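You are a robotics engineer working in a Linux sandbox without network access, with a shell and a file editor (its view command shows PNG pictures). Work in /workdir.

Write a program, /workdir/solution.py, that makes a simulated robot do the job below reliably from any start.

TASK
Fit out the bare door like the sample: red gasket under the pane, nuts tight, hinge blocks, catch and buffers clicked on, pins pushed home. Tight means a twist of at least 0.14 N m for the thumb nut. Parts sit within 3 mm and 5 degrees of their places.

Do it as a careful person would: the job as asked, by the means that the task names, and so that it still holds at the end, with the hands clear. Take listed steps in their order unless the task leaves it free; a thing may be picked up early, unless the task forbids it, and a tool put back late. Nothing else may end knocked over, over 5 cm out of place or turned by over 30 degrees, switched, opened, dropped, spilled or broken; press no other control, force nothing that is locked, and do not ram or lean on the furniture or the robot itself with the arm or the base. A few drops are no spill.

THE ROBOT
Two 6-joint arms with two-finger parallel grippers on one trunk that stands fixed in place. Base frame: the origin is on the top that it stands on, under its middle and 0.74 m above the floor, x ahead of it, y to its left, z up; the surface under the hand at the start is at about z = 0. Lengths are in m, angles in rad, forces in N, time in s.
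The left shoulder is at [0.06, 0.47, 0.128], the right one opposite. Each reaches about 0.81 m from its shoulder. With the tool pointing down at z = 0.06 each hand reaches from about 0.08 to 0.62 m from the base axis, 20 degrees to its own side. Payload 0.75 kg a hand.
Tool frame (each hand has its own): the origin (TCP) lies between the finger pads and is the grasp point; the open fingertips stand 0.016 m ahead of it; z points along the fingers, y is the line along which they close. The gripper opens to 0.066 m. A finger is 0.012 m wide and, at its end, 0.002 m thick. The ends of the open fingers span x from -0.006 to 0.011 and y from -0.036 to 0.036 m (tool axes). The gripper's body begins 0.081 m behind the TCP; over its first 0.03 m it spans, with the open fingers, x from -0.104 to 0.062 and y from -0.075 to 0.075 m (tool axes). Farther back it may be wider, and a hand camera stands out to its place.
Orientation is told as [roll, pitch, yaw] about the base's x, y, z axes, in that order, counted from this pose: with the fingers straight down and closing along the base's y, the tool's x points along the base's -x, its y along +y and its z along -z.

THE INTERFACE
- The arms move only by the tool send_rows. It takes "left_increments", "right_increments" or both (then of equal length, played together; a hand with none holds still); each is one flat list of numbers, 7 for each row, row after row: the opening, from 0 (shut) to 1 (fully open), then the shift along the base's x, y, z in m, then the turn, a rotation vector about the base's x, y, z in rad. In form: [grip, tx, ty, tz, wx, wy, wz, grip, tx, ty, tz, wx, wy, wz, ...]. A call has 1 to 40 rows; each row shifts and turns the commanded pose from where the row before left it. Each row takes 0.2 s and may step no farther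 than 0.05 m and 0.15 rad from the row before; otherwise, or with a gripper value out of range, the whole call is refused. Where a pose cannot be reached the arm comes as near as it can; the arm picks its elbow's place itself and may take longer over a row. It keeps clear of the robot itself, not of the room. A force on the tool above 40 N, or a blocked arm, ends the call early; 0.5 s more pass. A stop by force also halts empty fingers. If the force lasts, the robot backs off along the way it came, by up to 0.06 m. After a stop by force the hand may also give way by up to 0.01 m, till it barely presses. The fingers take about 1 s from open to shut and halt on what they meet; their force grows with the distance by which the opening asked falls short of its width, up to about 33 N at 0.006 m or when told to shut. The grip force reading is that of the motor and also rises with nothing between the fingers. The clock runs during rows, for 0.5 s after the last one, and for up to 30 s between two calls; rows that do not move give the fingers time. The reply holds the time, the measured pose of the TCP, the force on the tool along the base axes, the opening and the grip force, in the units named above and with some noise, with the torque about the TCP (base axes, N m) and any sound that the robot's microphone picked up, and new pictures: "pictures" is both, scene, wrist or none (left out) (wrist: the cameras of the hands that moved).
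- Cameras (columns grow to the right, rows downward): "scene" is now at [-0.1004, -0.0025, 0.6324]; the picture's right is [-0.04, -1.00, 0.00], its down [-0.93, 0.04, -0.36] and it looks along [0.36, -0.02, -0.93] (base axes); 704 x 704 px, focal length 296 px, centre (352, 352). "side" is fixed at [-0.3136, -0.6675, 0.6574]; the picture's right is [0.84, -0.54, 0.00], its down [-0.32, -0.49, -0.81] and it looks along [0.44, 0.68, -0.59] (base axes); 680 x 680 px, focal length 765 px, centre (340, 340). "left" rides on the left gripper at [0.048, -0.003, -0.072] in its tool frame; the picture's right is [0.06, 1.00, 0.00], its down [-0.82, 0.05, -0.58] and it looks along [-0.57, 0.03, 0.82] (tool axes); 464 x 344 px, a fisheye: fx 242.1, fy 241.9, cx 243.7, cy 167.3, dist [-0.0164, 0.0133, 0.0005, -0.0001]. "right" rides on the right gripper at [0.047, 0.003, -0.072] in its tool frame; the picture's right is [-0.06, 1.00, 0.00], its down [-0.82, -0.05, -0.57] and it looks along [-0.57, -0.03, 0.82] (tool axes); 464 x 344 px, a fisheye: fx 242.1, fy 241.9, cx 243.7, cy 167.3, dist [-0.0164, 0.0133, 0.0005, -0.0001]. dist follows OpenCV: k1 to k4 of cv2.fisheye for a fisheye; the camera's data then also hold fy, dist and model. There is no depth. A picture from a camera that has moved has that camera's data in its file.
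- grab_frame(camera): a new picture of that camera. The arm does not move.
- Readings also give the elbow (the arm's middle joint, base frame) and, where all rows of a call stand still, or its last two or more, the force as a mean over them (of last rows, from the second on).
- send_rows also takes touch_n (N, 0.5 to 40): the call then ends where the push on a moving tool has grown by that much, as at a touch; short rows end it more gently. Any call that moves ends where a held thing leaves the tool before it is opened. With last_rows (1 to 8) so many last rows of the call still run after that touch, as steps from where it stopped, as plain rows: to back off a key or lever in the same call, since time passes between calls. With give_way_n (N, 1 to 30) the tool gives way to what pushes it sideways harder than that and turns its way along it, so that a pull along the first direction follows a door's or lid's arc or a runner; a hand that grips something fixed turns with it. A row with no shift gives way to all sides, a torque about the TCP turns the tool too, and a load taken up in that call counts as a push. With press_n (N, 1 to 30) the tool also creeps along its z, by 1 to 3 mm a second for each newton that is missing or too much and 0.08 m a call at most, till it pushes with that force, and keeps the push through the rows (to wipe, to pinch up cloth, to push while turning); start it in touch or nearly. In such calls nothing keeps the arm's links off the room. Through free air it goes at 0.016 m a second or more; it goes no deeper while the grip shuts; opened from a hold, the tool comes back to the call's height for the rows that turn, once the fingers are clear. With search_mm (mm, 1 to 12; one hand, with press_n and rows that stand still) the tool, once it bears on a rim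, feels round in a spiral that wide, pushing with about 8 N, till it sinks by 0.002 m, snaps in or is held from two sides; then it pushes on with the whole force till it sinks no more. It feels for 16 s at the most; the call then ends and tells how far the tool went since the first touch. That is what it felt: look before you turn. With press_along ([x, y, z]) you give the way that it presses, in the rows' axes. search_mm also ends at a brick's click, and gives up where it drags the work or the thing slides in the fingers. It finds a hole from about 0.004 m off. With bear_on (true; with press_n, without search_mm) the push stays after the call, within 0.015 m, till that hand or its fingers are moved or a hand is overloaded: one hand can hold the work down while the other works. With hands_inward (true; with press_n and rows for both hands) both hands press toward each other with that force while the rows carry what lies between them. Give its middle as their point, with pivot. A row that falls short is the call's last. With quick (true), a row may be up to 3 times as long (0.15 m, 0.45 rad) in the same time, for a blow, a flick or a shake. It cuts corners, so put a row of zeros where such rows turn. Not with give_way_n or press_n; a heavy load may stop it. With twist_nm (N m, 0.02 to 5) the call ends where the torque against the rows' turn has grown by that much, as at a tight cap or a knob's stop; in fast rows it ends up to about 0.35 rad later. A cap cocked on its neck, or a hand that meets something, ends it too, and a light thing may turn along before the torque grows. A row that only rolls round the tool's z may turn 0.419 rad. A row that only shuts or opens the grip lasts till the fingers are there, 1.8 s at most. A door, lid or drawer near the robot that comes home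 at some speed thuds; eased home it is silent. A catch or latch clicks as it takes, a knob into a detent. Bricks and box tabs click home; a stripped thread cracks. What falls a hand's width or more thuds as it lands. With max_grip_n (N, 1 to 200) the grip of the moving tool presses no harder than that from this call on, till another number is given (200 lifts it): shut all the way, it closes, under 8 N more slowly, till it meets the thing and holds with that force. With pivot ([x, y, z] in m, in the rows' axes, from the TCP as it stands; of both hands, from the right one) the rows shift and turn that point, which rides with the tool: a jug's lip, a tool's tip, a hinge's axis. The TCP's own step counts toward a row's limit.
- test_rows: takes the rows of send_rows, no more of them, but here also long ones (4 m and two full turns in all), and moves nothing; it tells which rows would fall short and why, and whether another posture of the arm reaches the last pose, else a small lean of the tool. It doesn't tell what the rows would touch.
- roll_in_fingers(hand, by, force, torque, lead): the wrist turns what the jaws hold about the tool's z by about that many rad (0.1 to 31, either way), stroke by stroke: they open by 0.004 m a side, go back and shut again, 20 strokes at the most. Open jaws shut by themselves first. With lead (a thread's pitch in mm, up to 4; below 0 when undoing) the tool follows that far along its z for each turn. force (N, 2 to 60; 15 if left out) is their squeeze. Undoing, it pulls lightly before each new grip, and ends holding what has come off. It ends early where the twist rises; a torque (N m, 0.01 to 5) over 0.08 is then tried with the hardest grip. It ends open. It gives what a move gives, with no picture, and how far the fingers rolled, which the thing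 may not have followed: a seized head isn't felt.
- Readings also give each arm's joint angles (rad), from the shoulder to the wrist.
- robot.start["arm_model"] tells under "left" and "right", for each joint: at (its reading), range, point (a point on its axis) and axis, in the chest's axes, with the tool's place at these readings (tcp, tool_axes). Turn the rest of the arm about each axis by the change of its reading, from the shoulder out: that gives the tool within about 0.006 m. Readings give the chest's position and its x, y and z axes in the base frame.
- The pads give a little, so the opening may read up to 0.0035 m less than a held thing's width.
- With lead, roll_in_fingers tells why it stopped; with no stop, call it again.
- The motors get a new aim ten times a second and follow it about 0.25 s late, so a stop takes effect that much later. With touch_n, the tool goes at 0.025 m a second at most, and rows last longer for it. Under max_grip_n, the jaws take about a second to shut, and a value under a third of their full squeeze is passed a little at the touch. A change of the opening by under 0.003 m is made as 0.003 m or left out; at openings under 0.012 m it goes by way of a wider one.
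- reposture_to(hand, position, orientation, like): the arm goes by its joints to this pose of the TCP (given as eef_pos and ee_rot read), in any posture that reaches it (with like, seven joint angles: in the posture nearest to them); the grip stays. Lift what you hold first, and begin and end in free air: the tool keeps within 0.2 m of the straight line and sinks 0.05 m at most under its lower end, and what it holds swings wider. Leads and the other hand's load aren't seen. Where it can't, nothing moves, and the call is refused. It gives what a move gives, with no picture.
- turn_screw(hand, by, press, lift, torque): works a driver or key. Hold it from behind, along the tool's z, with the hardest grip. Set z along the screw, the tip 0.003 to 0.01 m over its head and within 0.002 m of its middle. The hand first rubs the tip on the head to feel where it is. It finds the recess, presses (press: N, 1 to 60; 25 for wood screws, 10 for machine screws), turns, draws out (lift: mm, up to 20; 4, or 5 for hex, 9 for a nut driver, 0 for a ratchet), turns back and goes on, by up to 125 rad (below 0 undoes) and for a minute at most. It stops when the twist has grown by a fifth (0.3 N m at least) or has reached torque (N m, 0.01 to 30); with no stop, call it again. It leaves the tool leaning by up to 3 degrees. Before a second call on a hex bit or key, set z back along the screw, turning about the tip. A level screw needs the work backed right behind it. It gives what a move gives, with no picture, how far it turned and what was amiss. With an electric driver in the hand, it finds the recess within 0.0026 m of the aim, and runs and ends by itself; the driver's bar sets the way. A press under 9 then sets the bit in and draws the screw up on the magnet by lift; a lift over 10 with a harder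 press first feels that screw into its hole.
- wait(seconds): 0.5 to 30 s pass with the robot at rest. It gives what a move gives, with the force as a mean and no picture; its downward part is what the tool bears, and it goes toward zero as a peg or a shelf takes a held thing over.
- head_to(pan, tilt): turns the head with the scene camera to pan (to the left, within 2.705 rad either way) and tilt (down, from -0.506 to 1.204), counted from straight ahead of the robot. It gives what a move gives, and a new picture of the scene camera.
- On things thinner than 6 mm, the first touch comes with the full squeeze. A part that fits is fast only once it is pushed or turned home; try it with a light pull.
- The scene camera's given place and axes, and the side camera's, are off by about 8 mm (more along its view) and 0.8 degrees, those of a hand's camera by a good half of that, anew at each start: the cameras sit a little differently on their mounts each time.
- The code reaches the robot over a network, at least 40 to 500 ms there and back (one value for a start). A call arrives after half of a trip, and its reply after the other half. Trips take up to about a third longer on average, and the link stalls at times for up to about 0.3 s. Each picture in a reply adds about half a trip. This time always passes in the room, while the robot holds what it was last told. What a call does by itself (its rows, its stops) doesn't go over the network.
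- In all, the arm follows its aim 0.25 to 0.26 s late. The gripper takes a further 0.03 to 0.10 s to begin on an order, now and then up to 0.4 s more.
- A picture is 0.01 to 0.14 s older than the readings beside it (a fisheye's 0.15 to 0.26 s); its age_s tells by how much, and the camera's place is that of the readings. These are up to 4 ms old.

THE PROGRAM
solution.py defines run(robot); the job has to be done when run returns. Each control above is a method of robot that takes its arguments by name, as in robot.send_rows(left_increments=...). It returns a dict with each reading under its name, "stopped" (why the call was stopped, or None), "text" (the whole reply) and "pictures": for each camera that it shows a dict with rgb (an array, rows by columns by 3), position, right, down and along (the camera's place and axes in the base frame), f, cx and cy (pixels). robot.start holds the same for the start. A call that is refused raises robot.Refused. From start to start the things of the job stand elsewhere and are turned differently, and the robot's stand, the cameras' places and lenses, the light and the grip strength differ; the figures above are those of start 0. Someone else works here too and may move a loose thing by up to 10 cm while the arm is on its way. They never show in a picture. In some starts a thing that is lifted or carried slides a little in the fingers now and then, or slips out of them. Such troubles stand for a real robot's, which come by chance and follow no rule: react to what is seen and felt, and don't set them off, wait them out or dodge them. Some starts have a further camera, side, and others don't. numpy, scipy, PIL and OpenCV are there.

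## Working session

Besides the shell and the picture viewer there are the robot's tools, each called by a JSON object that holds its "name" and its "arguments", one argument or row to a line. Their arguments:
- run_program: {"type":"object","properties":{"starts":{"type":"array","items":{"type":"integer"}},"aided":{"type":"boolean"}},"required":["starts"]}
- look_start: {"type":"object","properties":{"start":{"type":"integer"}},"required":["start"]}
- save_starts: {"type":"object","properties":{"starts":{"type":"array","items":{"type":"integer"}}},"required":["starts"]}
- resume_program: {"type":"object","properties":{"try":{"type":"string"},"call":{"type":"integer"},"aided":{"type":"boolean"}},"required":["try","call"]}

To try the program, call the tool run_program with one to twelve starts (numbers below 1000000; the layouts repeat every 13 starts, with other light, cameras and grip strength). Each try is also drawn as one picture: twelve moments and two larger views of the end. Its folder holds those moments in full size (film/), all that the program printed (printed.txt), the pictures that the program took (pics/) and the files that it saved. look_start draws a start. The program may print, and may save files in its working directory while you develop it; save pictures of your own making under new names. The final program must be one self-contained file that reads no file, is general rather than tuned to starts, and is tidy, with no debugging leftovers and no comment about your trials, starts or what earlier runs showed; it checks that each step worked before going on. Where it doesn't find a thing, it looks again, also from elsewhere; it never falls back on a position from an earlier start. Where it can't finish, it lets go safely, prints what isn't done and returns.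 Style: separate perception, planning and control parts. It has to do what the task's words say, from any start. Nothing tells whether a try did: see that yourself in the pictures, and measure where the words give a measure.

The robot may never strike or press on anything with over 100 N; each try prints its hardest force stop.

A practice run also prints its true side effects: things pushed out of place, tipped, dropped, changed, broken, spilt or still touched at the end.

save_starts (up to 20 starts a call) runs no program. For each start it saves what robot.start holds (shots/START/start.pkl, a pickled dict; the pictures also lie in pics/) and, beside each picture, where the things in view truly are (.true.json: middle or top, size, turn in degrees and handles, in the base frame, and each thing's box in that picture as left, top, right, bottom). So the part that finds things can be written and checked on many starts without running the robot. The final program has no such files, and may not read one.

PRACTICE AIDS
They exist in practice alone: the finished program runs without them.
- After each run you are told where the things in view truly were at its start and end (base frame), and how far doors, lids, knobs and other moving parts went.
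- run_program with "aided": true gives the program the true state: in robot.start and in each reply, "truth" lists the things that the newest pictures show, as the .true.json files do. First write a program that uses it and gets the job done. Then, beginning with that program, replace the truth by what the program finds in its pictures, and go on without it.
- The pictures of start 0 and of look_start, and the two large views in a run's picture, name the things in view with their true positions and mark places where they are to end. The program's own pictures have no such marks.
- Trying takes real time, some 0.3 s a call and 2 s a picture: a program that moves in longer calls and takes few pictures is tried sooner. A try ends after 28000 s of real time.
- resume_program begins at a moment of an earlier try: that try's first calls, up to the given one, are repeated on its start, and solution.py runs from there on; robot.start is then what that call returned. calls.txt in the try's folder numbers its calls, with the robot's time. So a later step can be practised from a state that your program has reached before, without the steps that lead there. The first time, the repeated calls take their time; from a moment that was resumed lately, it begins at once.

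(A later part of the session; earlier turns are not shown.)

```bash
cd /workdir; cat src/10_base.py src/20_view.py
```

```text
"""Fit out the bare housing door like the sample.

Perception  finds the door and the parts in pictures, and learns from the door's rim and from the
            fingers where each hand and its camera truly are.
Planning    chooses the hand, its turn and a free spot to pass a part over.
Control     moves the soft arms to true poses, and picks, places, screws and pushes.

Poses are 4 x 4 matrices. The door's frame has x along the door, y toward its hinges and z up from the bench.
"""
from copy import copy
from dataclasses import dataclass, replace
from itertools import cycle, product

import cv2
import numpy as np
from scipy.spatial.transform import Rotation

cv2.setNumThreads(1)

SIDES = ("left", "right")
UP = np.array([0.0, 0.0, 1.0])


class Trouble(Exception):
    """A step did not work out."""


# ======================================================================================================
# Geometry
# ======================================================================================================

def turn_matrix(vector):
    return cv2.Rodrigues(np.asarray(vector, float))[0]


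def turn_vector(matrix):
    return Rotation.from_matrix(matrix).as_rotvec()


def frame(place=(0, 0, 0), turn=(0, 0, 0)):
    """A pose from a place and either a rotation vector or a rotation matrix."""
    pose = np.eye(4)
    pose[:3, :3] = turn if np.ndim(turn) == 2 else turn_matrix(turn)
    pose[:3, 3] = place
    return pose


def flat(x, y, z=0.0, yaw=0.0):
    return frame((x, y, z), (0, 0, yaw))


def inverse(pose):
    return frame(-pose[:3, :3].T @ pose[:3, 3], pose[:3, :3].T)


def apply(pose, points):
    return np.asarray(points) @ pose[:3, :3].T + pose[:3, 3]


def raised(pose, height):
    return frame((0, 0, height)) @ pose


def nudged(pose, twist):
    """The pose shifted and turned about its own origin, along the outer axes."""
    return frame(pose[:3, 3] + twist[:3], turn_matrix(twist[3:]) @ pose[:3, :3])


def gap(start, goal):
    """The twist that nudges start to goal."""
    return np.r_[goal[:3, 3] - start[:3, 3], turn_vector(goal[:3, :3] @ start[:3, :3].T)]


def yaw_of(pose):
    return np.arctan2(pose[1, 0], pose[0, 0])


def wrap(angle, period=2 * np.pi):
    return (angle + period / 2) % period - period / 2


def length(vector):
    return np.linalg.norm(vector, axis=-1)


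def unit(vectors):
    return vectors / (length(vectors)[..., None] + 1e-12)


def slopes(function, at, step=1e-6):
    """A function's value and its Jacobian."""
    value = function(at)
    return value, np.stack([(function(at + step * e) - value) / step for e in np.eye(len(at))], 1)


FINGERS_DOWN = frame(turn=np.diag([-1.0, 1.0, -1.0]))


def hand_pose(x, y, z, yaw):
    """Fingers straight down; the camera looks along the heading yaw."""
    return flat(x, y, z, yaw) @ FINGERS_DOWN


class Chain:
    """The joints of one arm, as its motors read them."""

    MOVING = [0, 1, 3, 4, 5, 6]

    def __init__(self, start, side):
        model, chest = start["arm_model"][side], np.array(start["chest position"])
        self.zero = np.array(model["at"])[self.MOVING]
        self.limits = np.array(model["range"])[self.MOVING].T + [[0.03], [-0.03]]
        self.points = np.array(model["point"])[self.MOVING] + chest
        self.axes = unit(np.array(model["axis"])[self.MOVING])
        axes = Rotation.from_matrix(np.array(model["tool_axes"]).T).as_matrix()
        self.tool = frame(np.array(model["tcp"]) + chest, axes)
        self.shoulder = self.points[1]
        self.foot = flat(*self.shoulder[:2])

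    def walk(self, joints):
        """The tool's pose and its Jacobian."""
        turn, shift, points, axes = np.eye(3), np.zeros(3), [], []
        for point, axis, angle in zip(self.points, self.axes, joints - self.zero):
            points.append(turn @ point + shift)
            axes.append(turn @ axis)
            turn = turn @ turn_matrix(axis * angle)
            shift = points[-1] - turn @ point
        pose = frame(shift, turn) @ self.tool
        return pose, np.vstack([np.cross(axes, pose[:3, 3] - np.array(points)).T, np.array(axes).T])

    def pose(self, joints):
        return self.walk(joints)[0]

    def solve(self, goal, joints):
        """The joints, near the given ones, that bring the tool to the goal or close to it."""
        joints = np.array(joints, float)
        for _ in range(40):
            pose, jacobian = self.walk(joints)
            error = gap(pose, goal)
            if np.abs(error).max() < 1e-6:
                break
            step = np.linalg.solve(jacobian.T @ jacobian + 1e-6 * np.eye(6), jacobian.T @ error)
            joints += step / max(1.0, np.abs(step).max() / 0.4)
            joints[2] = max(joints[2], 0.3)
        return joints


# ======================================================================================================
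# What the things look like
# ======================================================================================================

MAT_COLOUR = np.array([0.655, 1, 0.83])
DOOR_HALF = np.array([0.125, 0.07])
WINDOW_HALF = np.array([0.05, 0.02])
FLOOR_Z, RIM_Z, STUD_Z = 0.002, 0.0145, 0.032
TIP = 0.016                 # the fingertips stand this far ahead of the TCP
FULL_OPENING = 0.066

# Straight edges of a finger's outline in the tool frame, y from its inner face: tip, back and ridge.
FINGER_EDGES = 1e-3 * np.array([[[6.0, -0.3, 19.6], [-3.0, 0.13, 13.3]],
                                [[-3.0, 0.33, 11.4], [-21.6, 5.52, -38.9]],
                                [[8.7, 2.97, 13.2], [15.9, 18.9, -23.2]]])


@dataclass(frozen=True)
class Kind:
    """A kind of part. Its frame lies in the middle of its foot, with x along its length."""
    name: str
    paint: str
    size: tuple
    tips: float             # how far above its foot the fingertips stand when they hold it
    rest: float = 0.0       # the height of its foot on its wooden rack, if it has one
    round: bool = False
    layers: tuple = ((1, 0), (1, 1))    # the scale and the relative height of the sections that show

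    @property
    def bodies(self):
        """The corners of the convex bodies that make up its outline."""
        half, height = np.array(self.size[:2]) / 2, self.size[2]
        angles = np.linspace(0, 2 * np.pi, 32, endpoint=False)
        circle = np.c_[np.cos(angles), np.sin(angles)]
        if self is PIN:
            return [np.vstack([np.c_[np.full(32, x), circle * radius + [0, half[1]]] for x in ends])
                    for radius, ends in ((half[1], (PIN_BEVEL - PIN_HEAD / 2, PIN_HEAD / 2)),
                                         (PIN_SHAFT / 2, (PIN_HEAD / 2, PIN_TIP - PIN_BEVEL)))]
        ring = (circle if self.round else np.array([[1, 1], [-1, 1], [-1, -1], [1, -1]])) * half
        return [np.vstack([np.c_[ring * scale, np.full(len(ring), share * height)] for scale, share in self.layers])]

    def paint_on(self, ground):
        """The paint by which it is told from a ground; steel looks like the glare on brass."""
        return "yellow" if self is NUT and ground == "steel" else self.paint

    def lying_on(self, ground):
        """Its height and tilt on a ground of this paint."""
        if ground == "wood":
            return frame((0, 0, self.rest))
        return frame((0, 0, GROUNDS[ground]), (0, PIN_DROOP * (self is PIN), 0))


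GROUNDS = {"mat": 0.0, "steel": FLOOR_Z, "green": 0.012}    # heights of the bench, the door's floor and its pane
PIN_HEAD, PIN_TIP = 0.012, 0.044    # a pin's frame lies under the middle of its head, x toward its tip
PIN_DROOP = 0.08                    # the tilt of a pin that lies on a flat ground
PIN_BEVEL = 0.001                   # so much of each of its ends does not show as chrome
PIN_SHAFT, GASKET_WALL = 0.0054, 0.006

GASKET = Kind("gasket", "red", (0.116, 0.052, 0.004), 0.0003, rest=0.016)
PANE = Kind("pane", "green", (0.116, 0.052, 0.006), 0.002, rest=0.016)
BAR = Kind("glazing bar", "blue", (0.104, 0.020, 0.008), 0.002)
NUT = Kind("thumb nut", "brass", (0.020, 0.020, 0.014), 0.004, round=True, layers=((1, 0.95), (1, 1)))
BLOCK = Kind("hinge block", "black", (0.024, 0.018, 0.033), 0.016)
CATCH = Kind("catch", "white", (0.036, 0.014, 0.018), 0.006)
BUFFER = Kind("buffer", "black", (0.015, 0.015, 0.018), 0.007, round=True, layers=((1, 0), (1, 0.8), (0.8, 1)))
PIN = Kind("hinge pin", "chrome", (0.050, 0.012, 0.012), 0.001, rest=0.014)
KINDS = (GASKET, PANE, BAR, NUT, BLOCK, CATCH, BUFFER, PIN)
SHEETS = (GASKET, PANE, BAR)
FOOT = Kind("foot of an arm", "black", (0.216, 0.216, 0.012), 0, round=True)    # it hides what gets under it


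@dataclass(eq=False)
class Part:
    """A loose part, and the paint of the ground that it lies on."""
    kind: Kind
    pose: np.ndarray
    ground: str
    propped: bool = False   # it rests on other things, at the height and tilt of its pose

    @property
    def astray(self):
        """Whether it lies on or among other things, so that its height is in doubt."""
        return self.propped or self.ground == "steel"


# ======================================================================================================
# Perception: pictures
# ======================================================================================================

class View:
    """A picture with its lens, the pose it was taken from, and its colours sorted by paint."""

    def __init__(self, picture):
        self.rgb = picture["rgb"].astype(np.float32)
        self.focal = np.array([picture["f"], picture.get("fy", picture["f"])])
        self.centre = np.array([picture["cx"], picture["cy"]])
        self.fisheye = np.array(picture["dist"]) if picture.get("model") == "fisheye" else None
        axes = np.array([picture["right"], picture["down"], picture["along"]]).T
        self.pose = frame(picture["position"], Rotation.from_matrix(axes).as_matrix())
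        self.clear = np.ones(self.rgb.shape[:2], np.float32)    # 0 where the robot's own fingers are
        self.paints = {}

    def project(self, points, pose=None):
        pose = self.pose if pose is None else pose
        local = (np.asarray(points) - pose[:3, 3]) @ pose[:3, :3]
        if self.fisheye is None:
            return local[..., :2] / np.maximum(local[..., 2:], 1e-3) * self.focal + self.centre
        radius = length(local[..., :2]) + 1e-12
        angle = np.arctan2(radius, local[..., 2])
        bent = angle * np.polyval(np.r_[self.fisheye[::-1], 1], np.minimum(angle, 1.5) ** 2)
        return local[..., :2] * (bent / radius)[..., None] * self.focal + self.centre

    def shows(self, pixels, margin=3):
        size = np.array(self.rgb.shape[1::-1])
        return np.all((pixels > margin) & (pixels < size - 1 - margin), axis=-1)

    @staticmethod
    def sample(image, pixels):
        grid = np.clip(pixels, -9, 9999).reshape(len(pixels), -1, 2).astype(np.float32)
        values = cv2.remap(image, grid[..., 0], grid[..., 1], cv2.INTER_LINEAR)
        return values.reshape(pixels.shape[:-1] + image.shape[2:])

    def paint(self, name):
        """Where the picture shows this paint, from 0 to 1."""
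        if not self.paints:
            self.paints = sort_paints(self.rgb)
        return self.paints[name]

    def level(self, name):
        """An image that falls where one steps off a thing of this paint."""
        red, green, blue = np.moveaxis(self.rgb, -1, 0)
        if name == "chrome":
            return self.rgb.min(-1) - self.rgb.max(-1)
        return {"steel": red, "white": red, "black": -green, "brass": red - blue, "yellow": red - blue,
                "blue": blue - green, "red": red - green, "green": green - np.maximum(red, blue)}[name]

    def trace(self, pixels, normals, reach, paint, beyond=None):
        """Follow each outward normal to where the paint ends. Gives these pixels and which were found."""
        steps = np.arange(-reach - 5, reach + 5.01, 0.5)
        across = normals[:, ::-1] * [1, -1]
        line = pixels[:, None] + steps[None, :, None] * normals[:, None]

        def profile(image):
            return sum(self.sample(image, line + k * across[:, None]) for k in (-1, 0, 1)) / 3

        def window(values, first, last):
            return np.mean([values[:, spots + k] for k in range(first, last + 1)], 0)

        spots = np.arange(10, len(steps) - 10)
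        inner = profile(self.paint(paint))
        outer = profile(self.paint(beyond)) if beyond else 1 - inner
        level = profile(np.ascontiguousarray(self.level(paint)))
        fall = window(level, -2, -1) - window(level, 1, 2)
        fitting = np.minimum(1, 2.5 * window(inner, -6, -1)) * window(outer, 4, 8)
        merit = np.where(fitting > 0.7, np.clip(fall, 0, None) ** 0.5, 0) / (1 + (steps[spots] / reach) ** 2)
        rows, best = np.arange(len(pixels)), merit.argmax(1)
        near = spots[best][:, None] + np.arange(-5, 5)
        drop = np.maximum(level[rows[:, None], near] - level[rows[:, None], near + 1], 0)
        drop = np.maximum(drop - 0.4 * drop.max(1, keepdims=True), 0) + 1e-9
        found = pixels + ((drop * (steps[near] + 0.25)).sum(1) / drop.sum(1))[:, None] * normals
        clear = np.minimum(self.sample(self.clear, found), self.sample(self.clear, found + 2 * normals)) > 0.99
        return found, (merit.max(1) > 0) & (fall[rows, best] > 8) & self.shows(found) & clear

    def outline(self, kind, pose):
        """The convex outline, in pixels, of a part at this pose."""
        return cv2.convexHull(self.project(apply(pose, np.vstack(kind.bodies))).astype(np.float32))[:, 0]

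    def without(self, kind, pose):
        """This view with a part blanked out."""
        view = copy(self)
        cover = cv2.fillConvexPoly(np.zeros_like(self.clear), np.round(self.outline(kind, pose)).astype(np.int32), 1)
        view.clear = self.clear * (1 - cv2.dilate(cover, np.ones((7, 7), np.uint8)))
        return view

    def normals(self, points, along, outward, pose=None):
        """Pixels of points on edges, and the edges' outward normals in the picture."""
        pixels = self.project(points, pose)
        normals = unit((self.project(points + 1e-4 * along, pose) - pixels)[:, ::-1] * [1, -1])
        side = np.sum(normals * (self.project(points + 1e-4 * outward, pose) - pixels), 1)
        return pixels, normals * np.where(side < 0, -1, 1)[:, None]


def hues(rgb):
    """How much greener than red, and how much bluer than green, each pixel is."""
    red, green, blue = np.moveaxis(rgb, -1, 0)
    return (green - red) / (green + red + 8), (blue - green) / (blue + green + 8)


def sort_paints(rgb):
    """Masks of the paints on the bench. Its green mat tells the picture's brightness and colour cast."""
    rgb = cv2.GaussianBlur(rgb, (0, 0), 0.7)
    greenness, blueness = hues(rgb)
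    washed_out = (rgb[..., 2] > 242) & (blueness > 0.01)
    matlike = (greenness > 0.08) & (greenness < 0.42) & (blueness > -0.22) & (blueness < -0.01) & (rgb[..., 1] > 55)
    mat = np.median(rgb[matlike], 0) if matlike.sum() > 300 else 125 * MAT_COLOUR
    mat_green = mat[1]
    rgb = np.minimum(rgb * (MAT_COLOUR * mat_green / mat).astype(np.float32), 255)
    (red, green, blue), (greenness, blueness) = np.moveaxis(rgb, -1, 0), hues(rgb)
    greenish = greenness > 0.111
    blue_paint = (greenness > 0.1) & (washed_out | ((blueness > 0.1) & (blue > 0.45 * mat_green))
                                      | ((blueness > 0.22) & (blue > 0.25 * mat_green)))
    green_paint = greenish & (blueness < -0.2) & (green > 0.4 * mat_green)
    black = (green < 0.42 * mat_green) | (~greenish & (green < 0.9 * mat_green))
    warm = (greenness < 0.08) & (red - blue > 0.16 * red + 8)
    red_paint = (greenness < -0.16) & (red - green > 1.2 * (green - blue) + 8)
    yellow, grey = warm & ~red_paint, ~greenish & ~warm & ~blue_paint
    masks = {"mat": greenish & ~blue_paint & ~green_paint & (green > 0.36 * mat_green),
             "steel": grey & (green > 0.55 * mat_green),
             "white": ~greenish & ~blue_paint & (green > 0.6 * mat_green) & (red - blue < 0.25 * red + 8),
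             "black": black & ~warm & ~blue_paint & ~green_paint,
             "chrome": grey,
             "colour": ~grey,
             "wood": yellow,
             "yellow": yellow,
             "brass": yellow | (grey & (green > 1.15 * mat_green)),
             "red": red_paint,
             "blue": blue_paint,
             "green": green_paint}
    return {name: mask.astype(np.float32) for name, mask in masks.items()}


def bench_grid(centre, half, cell):
    """Points of a level grid: rows run along x, columns along y."""
    x, y = (c + np.arange(-round(h / cell), round(h / cell) + 1) * cell for c, h in zip(centre, half))
    return np.stack(np.meshgrid(x, y, [0.0], indexing="ij"), -1)[:, :, 0]


def door_edges(window):
    """Points on the door's rim, and on its window: places, directions, outward normals, side numbers."""
    rows = []
    outlines = [(DOOR_HALF, RIM_Z, 1, 0.002)] + [(WINDOW_HALF, FLOOR_Z, -1, 0.005)] * window
    for half, height, facing, corner in outlines:
        for axis in (0, 1):
            for sign in (1, -1):
                along, outward = np.eye(3)[1 - axis], np.eye(3)[axis] * sign
                number = rows[-1][-1] + 1 if rows else 0
                for s in np.arange(corner - half[1 - axis], half[1 - axis] - corner + 1e-9, 0.002):
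                    place = outward * half[axis] + along * s + UP * height
                    rows.append(np.r_[place, along, outward * facing, number])
    rows = np.array(rows)
    return rows[:, :3], rows[:, 3:6], rows[:, 6:9], rows[:, 9].astype(int)


def search_door(view, centre, reach, yaws):
    """The door's likeliest pose within reach of centre, and how much of its rim was seen (0 to 1)."""
    cell = 0.002
    grid = bench_grid(centre, np.array(reach) + 0.16, cell)
    pixels = view.project(grid + UP * RIM_Z)
    steel, mat = (view.sample(view.paint(name), pixels) for name in ("steel", "mat"))
    points, _, outward, _ = door_edges(window=False)
    best = (-1.0, None)
    for yaw in yaws:
        score = -0.5
        for image, offset in ((steel - mat, -0.005), (mat - steel, 0.005)):
            template = np.zeros((161, 161), np.float32)
            cells = np.round(apply(flat(0, 0, 0, yaw), points + offset * outward) / cell).astype(int) + 80
            np.add.at(template, (cells[:, 0], cells[:, 1]), 0.5 / len(points))
            score = score + 0.25 + cv2.matchTemplate(image, template, cv2.TM_CCORR)
        row, column = np.unravel_index(score.argmax(), score.shape)
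        if score.max() > best[0]:
            best = (score.max(), flat(*grid[row + 80, column + 80, :2], 0, yaw))
    return best[1], best[0]


def finger_edges(width):
    """Points on the outline of both fingers in the tool frame, as door_edges gives them."""
    rows = []
    for sign in (-1, 1):
        for (a, b), count, outward in zip(FINGER_EDGES, (6, 24, 20), ((0, -1, 0), (0, -1, 0), (1, 0, 0))):
            mirror, number = np.array([1, sign, 1]), rows[-1][-1] + 1 if rows else 0
            for s in np.linspace(0, 1, count):
                place = (a + s * (b - a) + [0, width / 2, 0]) * mirror
                rows.append(np.r_[place, unit(b - a) * mirror, outward * mirror, number])
    rows = np.array(rows)
    return rows[:, :3], rows[:, 3:6], rows[:, 6:9], rows[:, 9].astype(int)


def finger_cover(view, mount, width):
    """1 where a hand's camera sees past the fingers, 0 on them and on the hand behind them."""
    clear = cv2.circle(np.zeros(view.rgb.shape[:2], np.uint8), view.centre.astype(int).tolist(), 245, 1, -1)
    _, back, ridge = FINGER_EDGES
    knuckle = 1e-3 * np.array([[18, 25, -31], [23, 28, -37], [23, 200, -38], [-20, 200, -80]])
    corners = np.vstack([back[::-1], [[-0.0013, 0, TIP], [0.0082, 0, TIP]], ridge, knuckle,
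                         [[-0.04, 0, -0.08], [-0.04, -width / 2, -0.062], [-0.025, 0.006, -0.048]]])
    outline = np.vstack([np.linspace(a, b, 8) for a, b in zip(corners, np.roll(corners, -1, 0))])
    for sign in (-1, 1):
        pixels = view.project((outline + [0, width / 2, 0]) * [1, sign, 1], mount)
        cv2.fillPoly(clear, [np.round(pixels).astype(np.int32)], 0)
    return cv2.erode(clear, np.ones((3, 3), np.uint8)).astype(np.float32)


def robust_fit(misfit, groups, mean, covariance, start, blur):
    """Most likely values for edge misfits (pixels) and a Gaussian prior; also their covariance.

    All points share an unknown bias, and each group another one; points far off count for little."""
    count, biases = len(mean), groups.max() + 2
    member = np.c_[np.eye(biases - 1)[groups], np.ones(len(groups))]
    prior = np.diag(np.r_[np.zeros(count), np.full(biases - 1, 0.3 ** -2), 0.6 ** -2])
    prior[:count, :count] = np.linalg.inv(covariance)
    values, centre = np.r_[start, np.zeros(biases)], np.r_[mean, np.zeros(biases)]
    for scale in (2 * blur, blur, blur):
        errors, jacobian = misfit(values[:count])
        errors, jacobian = errors + member @ values[count:], np.hstack([jacobian, member])
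        weights = 1 / (scale ** 2 + errors ** 2)
        information = jacobian.T @ (jacobian * weights[:, None]) + prior
        values = values - np.linalg.solve(information, jacobian.T @ (weights * errors) + prior @ (values - centre))
    return values[:count], np.linalg.inv(information)[:count, :count], misfit(values[:count])[0] + values[-1]


def part_edges(kind, eye):
    """Points on a part's outline as seen from a place in its own frame, as door_edges gives them."""
    bodies = kind.bodies
    ahead = unit(np.vstack(bodies).mean(0) - eye)
    across = np.linalg.svd(ahead[None])[2][1:]

    def flatten(points):
        return (1e3 * ((points - eye) @ across.T) / ((points - eye) @ ahead)[..., None]).astype(np.float32)

    hulls = [body[cv2.convexHull(flatten(body), returnPoints=False)[:, 0]] for body in bodies]
    rows, spacing = [], max(0.0007, kind.size[1] / 30)
    for number, hull in enumerate(hulls):
        others = [flatten(other) for other in hulls if other is not hull]
        for a, b in zip(hull, np.roll(hull, -1, 0)):
            count = max(1, int(length(b - a) / spacing))
            shares = (np.arange(count) + 0.5) / count
            direction = flatten(b) - flatten(a)
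            group = 8 * number + int(np.round(np.arctan2(*direction) / (np.pi / 4))) % 8
            for point in a + shares[:, None] * (b - a):
                if all(cv2.pointPolygonTest(other, flatten(point).tolist(), True) < -8 for other in others):
                    rows.append(np.r_[point, unit(b - a), point - bodies[number].mean(0), group])
    rows = np.array(rows)
    if kind is NUT:     # its knurled side mirrors what is round it, so the top's near edge is not sure to show
        rows = rows[np.sum(unit(rows[:, 6:8]) * unit(eye - rows[:, :3])[:, :2], 1) < 0.12]
    return rows[:, :3], rows[:, 3:6], rows[:, 6:9], rows[:, 9].astype(int)


@dataclass
class Fit:
    """Values at which a model's edges fall where a picture shows them."""
    values: np.ndarray
    covariance: np.ndarray
    surprise: float         # their squared distance from the prior, in its own spreads
    shown: np.ndarray       # how many points of each side are in clear view
    support: np.ndarray     # how many of them agree

    @property
    def share(self):
        return self.support.sum() / max(self.shown.sum(), 1)

    @property
    def gaps(self):
        """How many sides are in clear view and yet hardly agree."""
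        return np.sum((self.shown >= 10) & (self.support < 0.25 * self.shown))


def fit_edges(view, edges, camera_of, mean, covariance, paint, beyond, reaches, least):
    """Fit values, for which camera_of gives the camera's pose in the model's frame. None if it is not seen."""
    points, along, outward, groups = edges
    values = mean
    for reach in reaches:
        pixels, normals = view.normals(points, along, outward, camera_of(values))
        found, seen = view.trace(pixels, normals, reach, paint, beyond)
        if seen.sum() < least:
            return None

        def misfit(at):
            camera = camera_of(at)
            errors, by_twist = slopes(lambda twist: np.sum(
                (view.project(points[seen], nudged(camera, twist)) - found[seen]) * normals[seen], 1), np.zeros(6))
            return errors, by_twist @ slopes(lambda x: gap(camera, camera_of(x)), at)[1]

        values, narrowed, errors = robust_fit(misfit, groups[seen], mean, covariance, values, max(0.5, reach / 6))
    close = np.abs(errors) < 1.4
    if close.sum() < max(least, 0.6 * len(close)):
        return None
    in_view = view.shows(pixels) & (view.sample(view.clear, pixels + 2 * normals) > 0.99)
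    return Fit(values, narrowed, (values - mean) @ np.linalg.solve(covariance, values - mean),
               *(np.bincount(some, minlength=groups.max() + 1) for some in (groups[in_view], groups[seen][close])))
```

```bash
cd /workdir; cat src/30_calib.py src/35_parts.py
```

```text
# ======================================================================================================
# Perception: where the hands, their cameras and the door truly are
# ======================================================================================================

class Calibration:
    """A Kalman filter over each arm's joint errors, its camera's mount, the door's pose and that of a part."""

    OFFSETS, SAG, MOUNT, DRIFT = slice(0, 6), 6, slice(7, 13), slice(13, 19)
    ARM_SPREAD = np.r_[0.02, 0.015, 0.015, 0.04, 0.04, 0.04, 0.01, [0.005] * 3, [0.007] * 3,
                       [0.0006] * 3, [0.003] * 3]
    DOOR, PART = np.arange(38, 41), np.arange(41, 44)

    def __init__(self, start):
        self.chains = {side: Chain(start, side) for side in SIDES}
        self.slots = {side: np.arange(19) + 19 * i for i, side in enumerate(SIDES)}
        self.mounts = {side: inverse(read_pose(start, side)) @ View(start["pictures"][side]).pose for side in SIDES}
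        self.state = np.zeros(44)
        self.covariance = np.diag(np.r_[self.ARM_SPREAD, self.ARM_SPREAD, np.ones(6)] ** 2)
        self.window_open = True

    @property
    def door(self):
        return self.place(self.DOOR)

    def place(self, thing):
        x, y, yaw = self.state[thing]
        return flat(x, y, 0, yaw)

    def assume(self, thing, pose, spread, turn):
        """Begin anew with the door or a part at about this pose."""
        self.state[thing] = pose[0, 3], pose[1, 3], yaw_of(pose)
        self.covariance[thing] = self.covariance[:, thing] = 0
        self.doubt(thing, spread, turn)

    def doubt(self, thing, spread, turn):
        self.covariance[thing, thing] += np.array([spread, spread, turn]) ** 2

    def travelled(self, side, joint_change):
        """The small posture-bound part of the error is forgotten as the arm moves on."""
        keep = np.exp(-length(joint_change * [1, 1, 1, 1, 1, 0.3]) / 0.6 - 0.01)
        drift = self.slots[side][self.DRIFT]
        self.state[drift] *= keep
        self.covariance[drift] *= keep
        self.covariance[:, drift] *= keep
        self.covariance[drift, drift] += (1 - keep ** 2) * self.ARM_SPREAD[self.DRIFT] ** 2

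    def joint_errors(self, own, joints):
        stretch = np.sin(joints[1] + 0.2) + np.sin(joints[1] + joints[2]) - 1.5
        return own[self.OFFSETS] + own[self.SAG] * stretch * np.eye(6)[1]

    def tool(self, side, joints, own=None):
        own = self.state[self.slots[side]] if own is None else own
        return nudged(self.chains[side].pose(joints + self.joint_errors(own, joints)), own[self.DRIFT])

    def mount(self, side, own=None):
        own = self.state[self.slots[side]] if own is None else own
        return nudged(self.mounts[side], own[self.MOUNT])

    def camera(self, side, joints):
        return self.tool(side, joints) @ self.mount(side)

    def joints_for(self, side, goal, near):
        """The joint readings at which the tool truly stands at the goal."""
        own = self.state[self.slots[side]]
        true = self.chains[side].solve(nudged(goal, -own[self.DRIFT]), near + self.joint_errors(own, near))
        return true - self.joint_errors(own, true - self.joint_errors(own, near))

    def adopt(self, slots, values, covariance):
        """Take over sharper values for some slots of the state, and let the rest follow."""
        spread = self.covariance[np.ix_(slots, slots)]
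        gain = self.covariance[:, slots] @ np.linalg.inv(spread)
        self.state = self.state + gain @ (values - self.state[slots])
        self.covariance = self.covariance - gain @ (spread - covariance) @ gain.T
        self.covariance = (self.covariance + self.covariance.T) / 2

    def learn(self, view, slots, edges, camera_of, *looks, plausible=lambda fit: True):
        """Fit some slots of the state to a picture. None if it does not show what is expected."""
        fit = fit_edges(view, edges, camera_of, self.state[slots], self.covariance[np.ix_(slots, slots)], *looks)
        self.last = fit  #DEV
        if fit is None or fit.surprise > 50 or not plausible(fit):
            return None
        self.adopt(slots, fit.values, fit.covariance)
        return fit

    def learn_fingers(self, view, side, width):
        return self.learn(view, self.slots[side][self.MOUNT], finger_edges(width),
                          lambda twist: nudged(self.mounts[side], twist), "black", None, (30, 20, 10, 5, 3), 60)

    def seen_from(self, side, joints, thing, lie=np.eye(4)):
        """The slots on which the camera's pose in a thing's frame depends, and that pose as their function."""
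        def camera_of(values):
            camera = self.tool(side, joints, values[:19]) @ self.mount(side, values[:19])
            return inverse(flat(*values[19:21], 0, values[21]) @ lie) @ camera

        return np.r_[self.slots[side], thing], camera_of

    def learn_roughly(self, side, joints, seen):
        """Take in that the door seems to stand at about this pose to a hand's camera."""
        slots, camera_of = self.seen_from(side, joints, self.DOOR)
        camera, spread = self.camera(side, joints), self.covariance[np.ix_(slots, slots)]
        error, rates = slopes(lambda values: gap(seen, camera @ inverse(camera_of(values)))[[0, 1, 5]], self.state[slots])
        gain = spread @ rates.T @ np.linalg.inv(rates @ spread @ rates.T + np.diag([0.004, 0.004, 0.03]) ** 2)
        self.adopt(slots, self.state[slots] - gain @ error, spread - gain @ rates @ spread)

    def learn_door(self, view, side, joints, reaches=(8, 4, 3)):
        def whole(fit):
            shown, support = (counts[:4].reshape(2, 2).sum(1) for counts in (fit.shown, fit.support))
            return not np.any((shown >= 25) & (support < 0.15 * shown))

        slots, camera_of = self.seen_from(side, joints, self.DOOR)
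        return self.learn(view, slots, door_edges(self.window_open), camera_of, "steel", "mat", reaches, 30,
                          plausible=whole)

    def learn_part(self, view, side, joints, part, lie):
        slots, camera_of = self.seen_from(side, joints, self.PART, lie)
        edges, paint = part_edges(part.kind, camera_of(self.state[slots])[:3, 3]), part.kind.paint_on(part.ground)
        return self.learn(view, slots, edges, camera_of, paint, None, (6, 3, 2), 0.25 * len(edges[0]))


def read_pose(reply, side):
    turn = Rotation.from_euler("xyz", reply[side + "_ee_rot"]).as_matrix()
    return frame(reply[side + "_eef_pos"], turn) @ FINGERS_DOWN


# ======================================================================================================
# Perception: the loose parts and the bench
# ======================================================================================================

def footprints(view, kind, centre, half, cell, height, ground="mat"):
    """Outlines on the bench, in m, of the spots above which a thing of this paint and height may stand."""
    grid = bench_grid(centre, half, cell)
    image = view.paint(kind.paint_on(ground)) * view.clear
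    levels = {PIN: (0.5,), NUT: (0.9,)}.get(kind, (0.1, 0.5, 0.9))
    cover = 1.0
    for level in levels:
        pixels = view.project(grid + UP * (height + level * kind.size[2]))
        cover = np.minimum(cover, view.sample(image, pixels) * view.shows(pixels, 0))
    mask = (cover > 0.4).astype(np.uint8)
    bridge = max(1, int((0.006 if kind in (GASKET, PANE) else 0.002) / cell / 2)) * 2 + 1
    mask = cv2.morphologyEx(mask, cv2.MORPH_CLOSE, np.ones((bridge, bridge), np.uint8))
    contours, nesting = cv2.findContours(mask, cv2.RETR_CCOMP, cv2.CHAIN_APPROX_NONE)
    return [grid[contour[:, 0, 1], contour[:, 0, 0], :2] for number, contour in enumerate(contours)
            if len(contour) > 8 and nesting[0, number, 3] < 0]


def rectangle(outline):
    """The pose of the least rectangle round an outline, and its length and width."""
    middle, sides, angle = cv2.minAreaRect((1e3 * outline).astype(np.float32))
    yaw = np.radians(angle) + np.pi / 2 * (sides[1] > sides[0])
    return flat(*np.array(middle) / 1e3, 0, yaw), np.sort(sides)[::-1] / 1e3


def drawn_out(view, pose, sides):
    """A glazing bar's rectangle; drawn out to its whole length if it ends where the view is blocked."""
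    for sign in (1, -1):
        beyond = view.project(apply(pose, [(sign * (sides[0] / 2 + 0.008), 0, BAR.size[2] / 2)]))
        if 0.025 < sides[0] < 0.098 and not np.any(view.shows(beyond) * view.sample(view.clear, beyond)):
            return pose @ flat(sign * (BAR.size[0] - sides[0]) / 2, 0), np.array([BAR.size[0], sides[1]])
    return pose, sides


def head_first(middle, outline):
    """The frame of a pin, from the pose of its middle and its outline."""
    local = apply(inverse(middle), np.c_[outline, np.zeros(len(outline))])
    ends = [np.ptp(local[sign * local[:, 0] > 0.008, 1]) for sign in (-1, 1)]
    return middle @ flat(0, 0, 0, 0 if ends[0] > ends[1] else np.pi) @ flat((PIN_HEAD - PIN.size[0]) / 2, 0)


def ground_round(view, kind, pose, grounds):
    """The paint that surrounds a part in the picture, or None if it is none of the grounds."""
    hull = view.outline(kind, pose)
    ring = np.vstack([np.linspace(a, b, 2 + int(length(b - a)))[1:] for a, b in zip(hull, np.roll(hull, -1, 0))])
    ring = ring + 5 * unit(ring - hull.mean(0))
    clear = view.sample(view.clear, ring) * view.shows(ring, 0)
    shares = [np.sum(view.sample(view.paint(ground), ring) * clear) / (clear.sum() + 1) for ground in grounds]
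    return grounds[np.argmax(shares)] if max(shares) > 0.35 and sum(shares) > 0.55 else None


def spot_parts(view, kind, centre, half, grounds=("mat",)):
    """The parts of a kind that a picture shows within a rectangle, roughly placed, the best match first."""
    grounds = [ground for ground in grounds + ("wood",) * bool(kind.rest) if ground != kind.paint]
    blur = length(view.pose[:3, 3] - np.r_[centre, 0]) / view.focal[0]
    cell, found = float(np.clip(blur / 2, 0.0005, 0.001)), []
    size, glare = np.array(kind.size[:2]), 1.6 * blur * (kind.paint in ("white", "chrome"))
    for ground in grounds:
        lie = kind.lying_on(ground)
        for outline in footprints(view, kind, centre, np.array(half) + kind.size[0] / 2, cell, lie[2, 3], ground):
            pose, sides = drawn_out(view, *rectangle(outline)) if kind is BAR else rectangle(outline)
            misfit = length((sides + cell - glare - size) / (0.0012 + blur + 0.04 * size))
            if misfit < 2.2:
                pose = (head_first(pose, outline) if kind is PIN else pose) @ lie
                if ground_round(view, kind, pose, grounds) == ground:
                    found.append((misfit, Part(kind, pose, ground)))
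    return [part for _, part in sorted(found, key=lambda entry: entry[0])]


def spot_leaning(view, kind, centre, half, door):
    """Patches within a rectangle that may be flat parts of a kind, lying on other things."""
    height = 0.012
    patches = map(rectangle, footprints(view, kind, centre, np.array(half) + kind.size[0] / 2, 0.001, height))
    return [Part(kind, raised(pose, height), "steel" if on_door(door, pose[:3, 3]) else "mat", propped=True)
            for pose, sides in patches if np.all(np.abs(sides / kind.size[:2] - 1) < (0.3, 0.5))]


def fit_pose(view, kind, pose, spread, reaches=(5, 3, 2)):
    """How a part truly lies, as a twist along its own axes from the pose where it is thought to be."""
    def camera_of(twist):
        return inverse(pose @ nudged(np.eye(4), twist)) @ view.pose

    edges = part_edges(kind, camera_of(np.zeros(6))[:3, 3])
    spread = np.r_[spread[:5], 1e-4 if kind.round else spread[5]]
    beyond = "colour" if kind is CATCH else None    # its dark magnet strips are no edges
    return fit_edges(view, edges, camera_of, np.zeros(6), np.diag(spread ** 2), kind.paint_on("steel"), beyond,
                     reaches, 0.12 * len(edges[0]))


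def with_true_tilt(view, part):
    """A flat part at the height and tilt that a picture shows. None if a propped one is not to be seen."""
    level, free = (fit_pose(view, part.kind, part.pose, [0.006, 0.006, rise, tilt, tilt, 0.1], (14, 7, 4, 2))
                   for rise, tilt in ((0.001, 0.008), (0.012, 0.15)))
    note('  tilt', fs(level), '|', fs(free), free.values * 1e3 if free else '')  #DEV
    if free and free.share > 0.8 and (part.propped or not level or level.surprise > 25
                                      or free.share > level.share + (0 if part.astray else 0.1)):
        pose = part.pose @ nudged(np.eye(4), free.values)
        if -0.005 < pose[2, 3] < 0.04 and pose[2, 2] > 0.75:
            return replace(part, pose=pose, propped=True)
    return None if part.propped else part


def pin_shortfall(view, home):
    """How far a pin stands short of its home pose, by where the streaks on its chrome end.

    None if the pin or its block is not there."""
    axis, radius, step = home @ frame((0, 0, PIN.size[2] / 2)), PIN.size[2] / 2, 0.0005
    block = view.project(apply(axis, np.linspace((0.009, 0, 0), (0.02, 0, 0), 12)))
    if view.sample(view.paint(BLOCK.paint), block).mean() < 0.7:
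        return None
    facing = unit(apply(inverse(axis), view.pose[:3, 3]) * [0, 1, 1])
    across = np.arange(-10, 11)[:, None] * step
    arc = across * np.cross(facing, (1, 0, 0)) + np.sqrt(radius ** 2 - across ** 2) * facing
    backs = np.arange(-0.006, 0.046, step)
    grey = view.sample(view.rgb.mean(-1), view.project(apply(axis, arc - backs[:, None, None] * [1, 0, 0])))
    streaks = np.abs(np.diff(grey, 2, axis=1)).sum(1)
    ends = np.arange(16, len(backs) - 8)
    before, after = (np.array([streaks[first:first + 8].mean() for first in firsts]) for firsts in (ends - 8, ends))
    best = np.argmax((before - after) / (after + 0.3 * streaks.max()))
    return backs[ends[best]] - PIN_HEAD / 2 if before[best] > max(100, 2.5 * after[best]) else None


def on_door(door, points, margin=0.0):
    return np.all(np.abs(apply(inverse(door), points)[..., :2]) < DOOR_HALF + margin, axis=-1)


class Bench:
    """What the head's camera shows: the loose parts and the stand of the sample."""

    CENTRE, HALF = (0.19, 0.0), (0.29, 0.48)

    def __init__(self, picture, door, feet):
        view = View(picture)
        self.camera, self.feet = self.true_camera(view, door), feet
        self.parts = []
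        self.update(picture, door)
        view.pose = self.camera
        self.stand = self.find_stand(view, door)

    @staticmethod
    def true_camera(view, door):
        """The camera's pose, corrected by the door's rim."""
        seen = search_door(view, door[:2, 3], (0.04, 0.04), yaw_of(door) + np.radians(np.arange(-4, 5)))[0]
        rough = frame((door - seen)[:3, 3]) @ view.pose
        fit = fit_edges(view, door_edges(window=False), lambda twist: inverse(door) @ nudged(rough, twist), np.zeros(6),
                        np.diag([0.008, 0.008, 0.02, 0.015, 0.015, 0.03]) ** 2, "steel", "mat", (5, 3, 2), 100)
        return nudged(rough, fit.values) if fit else rough

    def patches(self, view, paint, height):
        """The points on the bench, patch by patch, above which a paint shows at some height."""
        grid = bench_grid(self.CENTRE, self.HALF, 0.002)
        mask = (view.sample(view.paint(paint), view.project(grid + UP * height)) > 0.5).astype(np.uint8)
        count, labels = cv2.connectedComponents(cv2.morphologyEx(mask, cv2.MORPH_OPEN, np.ones((3, 3), np.uint8)))
        return [grid[labels == label] for label in range(1, count)]

    def find_stand(self, view, door):
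        """The front edge (x) and the two sides (y) of the white stand behind the door."""
        points = np.vstack([patch for patch in self.patches(view, "white", RIM_Z) if len(patch) > 1500])
        behind = (points[:, 0] > door[0, 3] + 0.05) & (np.abs(points[:, 1] - door[1, 3]) < 0.3)
        points = points[behind & ~on_door(door, points, 0.008)]
        if len(points) < 500:
            return door[0, 3] + 0.13, door[1, 3] - 0.2, door[1, 3] + 0.2
        front = np.percentile(points[:, 0], 1)
        return front, *np.percentile(points[points[:, 0] < front + 0.04, 1], (1, 99))

    def update(self, picture, door):
        """List the parts beside the door. Pins are too thin to be made out from here, but their cradle is not."""
        view = View(picture)
        view.pose = self.camera
        for foot in self.feet:
            view = view.without(FOOT, foot)
        parts = [part for kind in KINDS if kind is not PIN for part in spot_parts(view, kind, self.CENTRE, self.HALF)]
        for patch in self.patches(view, "wood", 0.004):
            if all(0.065 < side < 0.125 for side in rectangle(patch[:, :2])[1]):
                parts += [Part(PIN, frame(patch.mean(0)) @ PIN.lying_on("wood"), "wood") for _ in range(2)]
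        self.parts = [part for part in parts if not on_door(door, part.pose[:3, 3])]

    def forget(self, part):
        """Strike the listed part that is likeliest to be this one."""
        near = [other for other in self.parts
                if other.kind is part.kind and length((other.pose - part.pose)[:2, 3]) < 0.12]
        if near and part.ground in ("mat", "wood"):
            self.parts.remove(min(near, key=lambda other: length((other.pose - part.pose)[:2, 3])))
```

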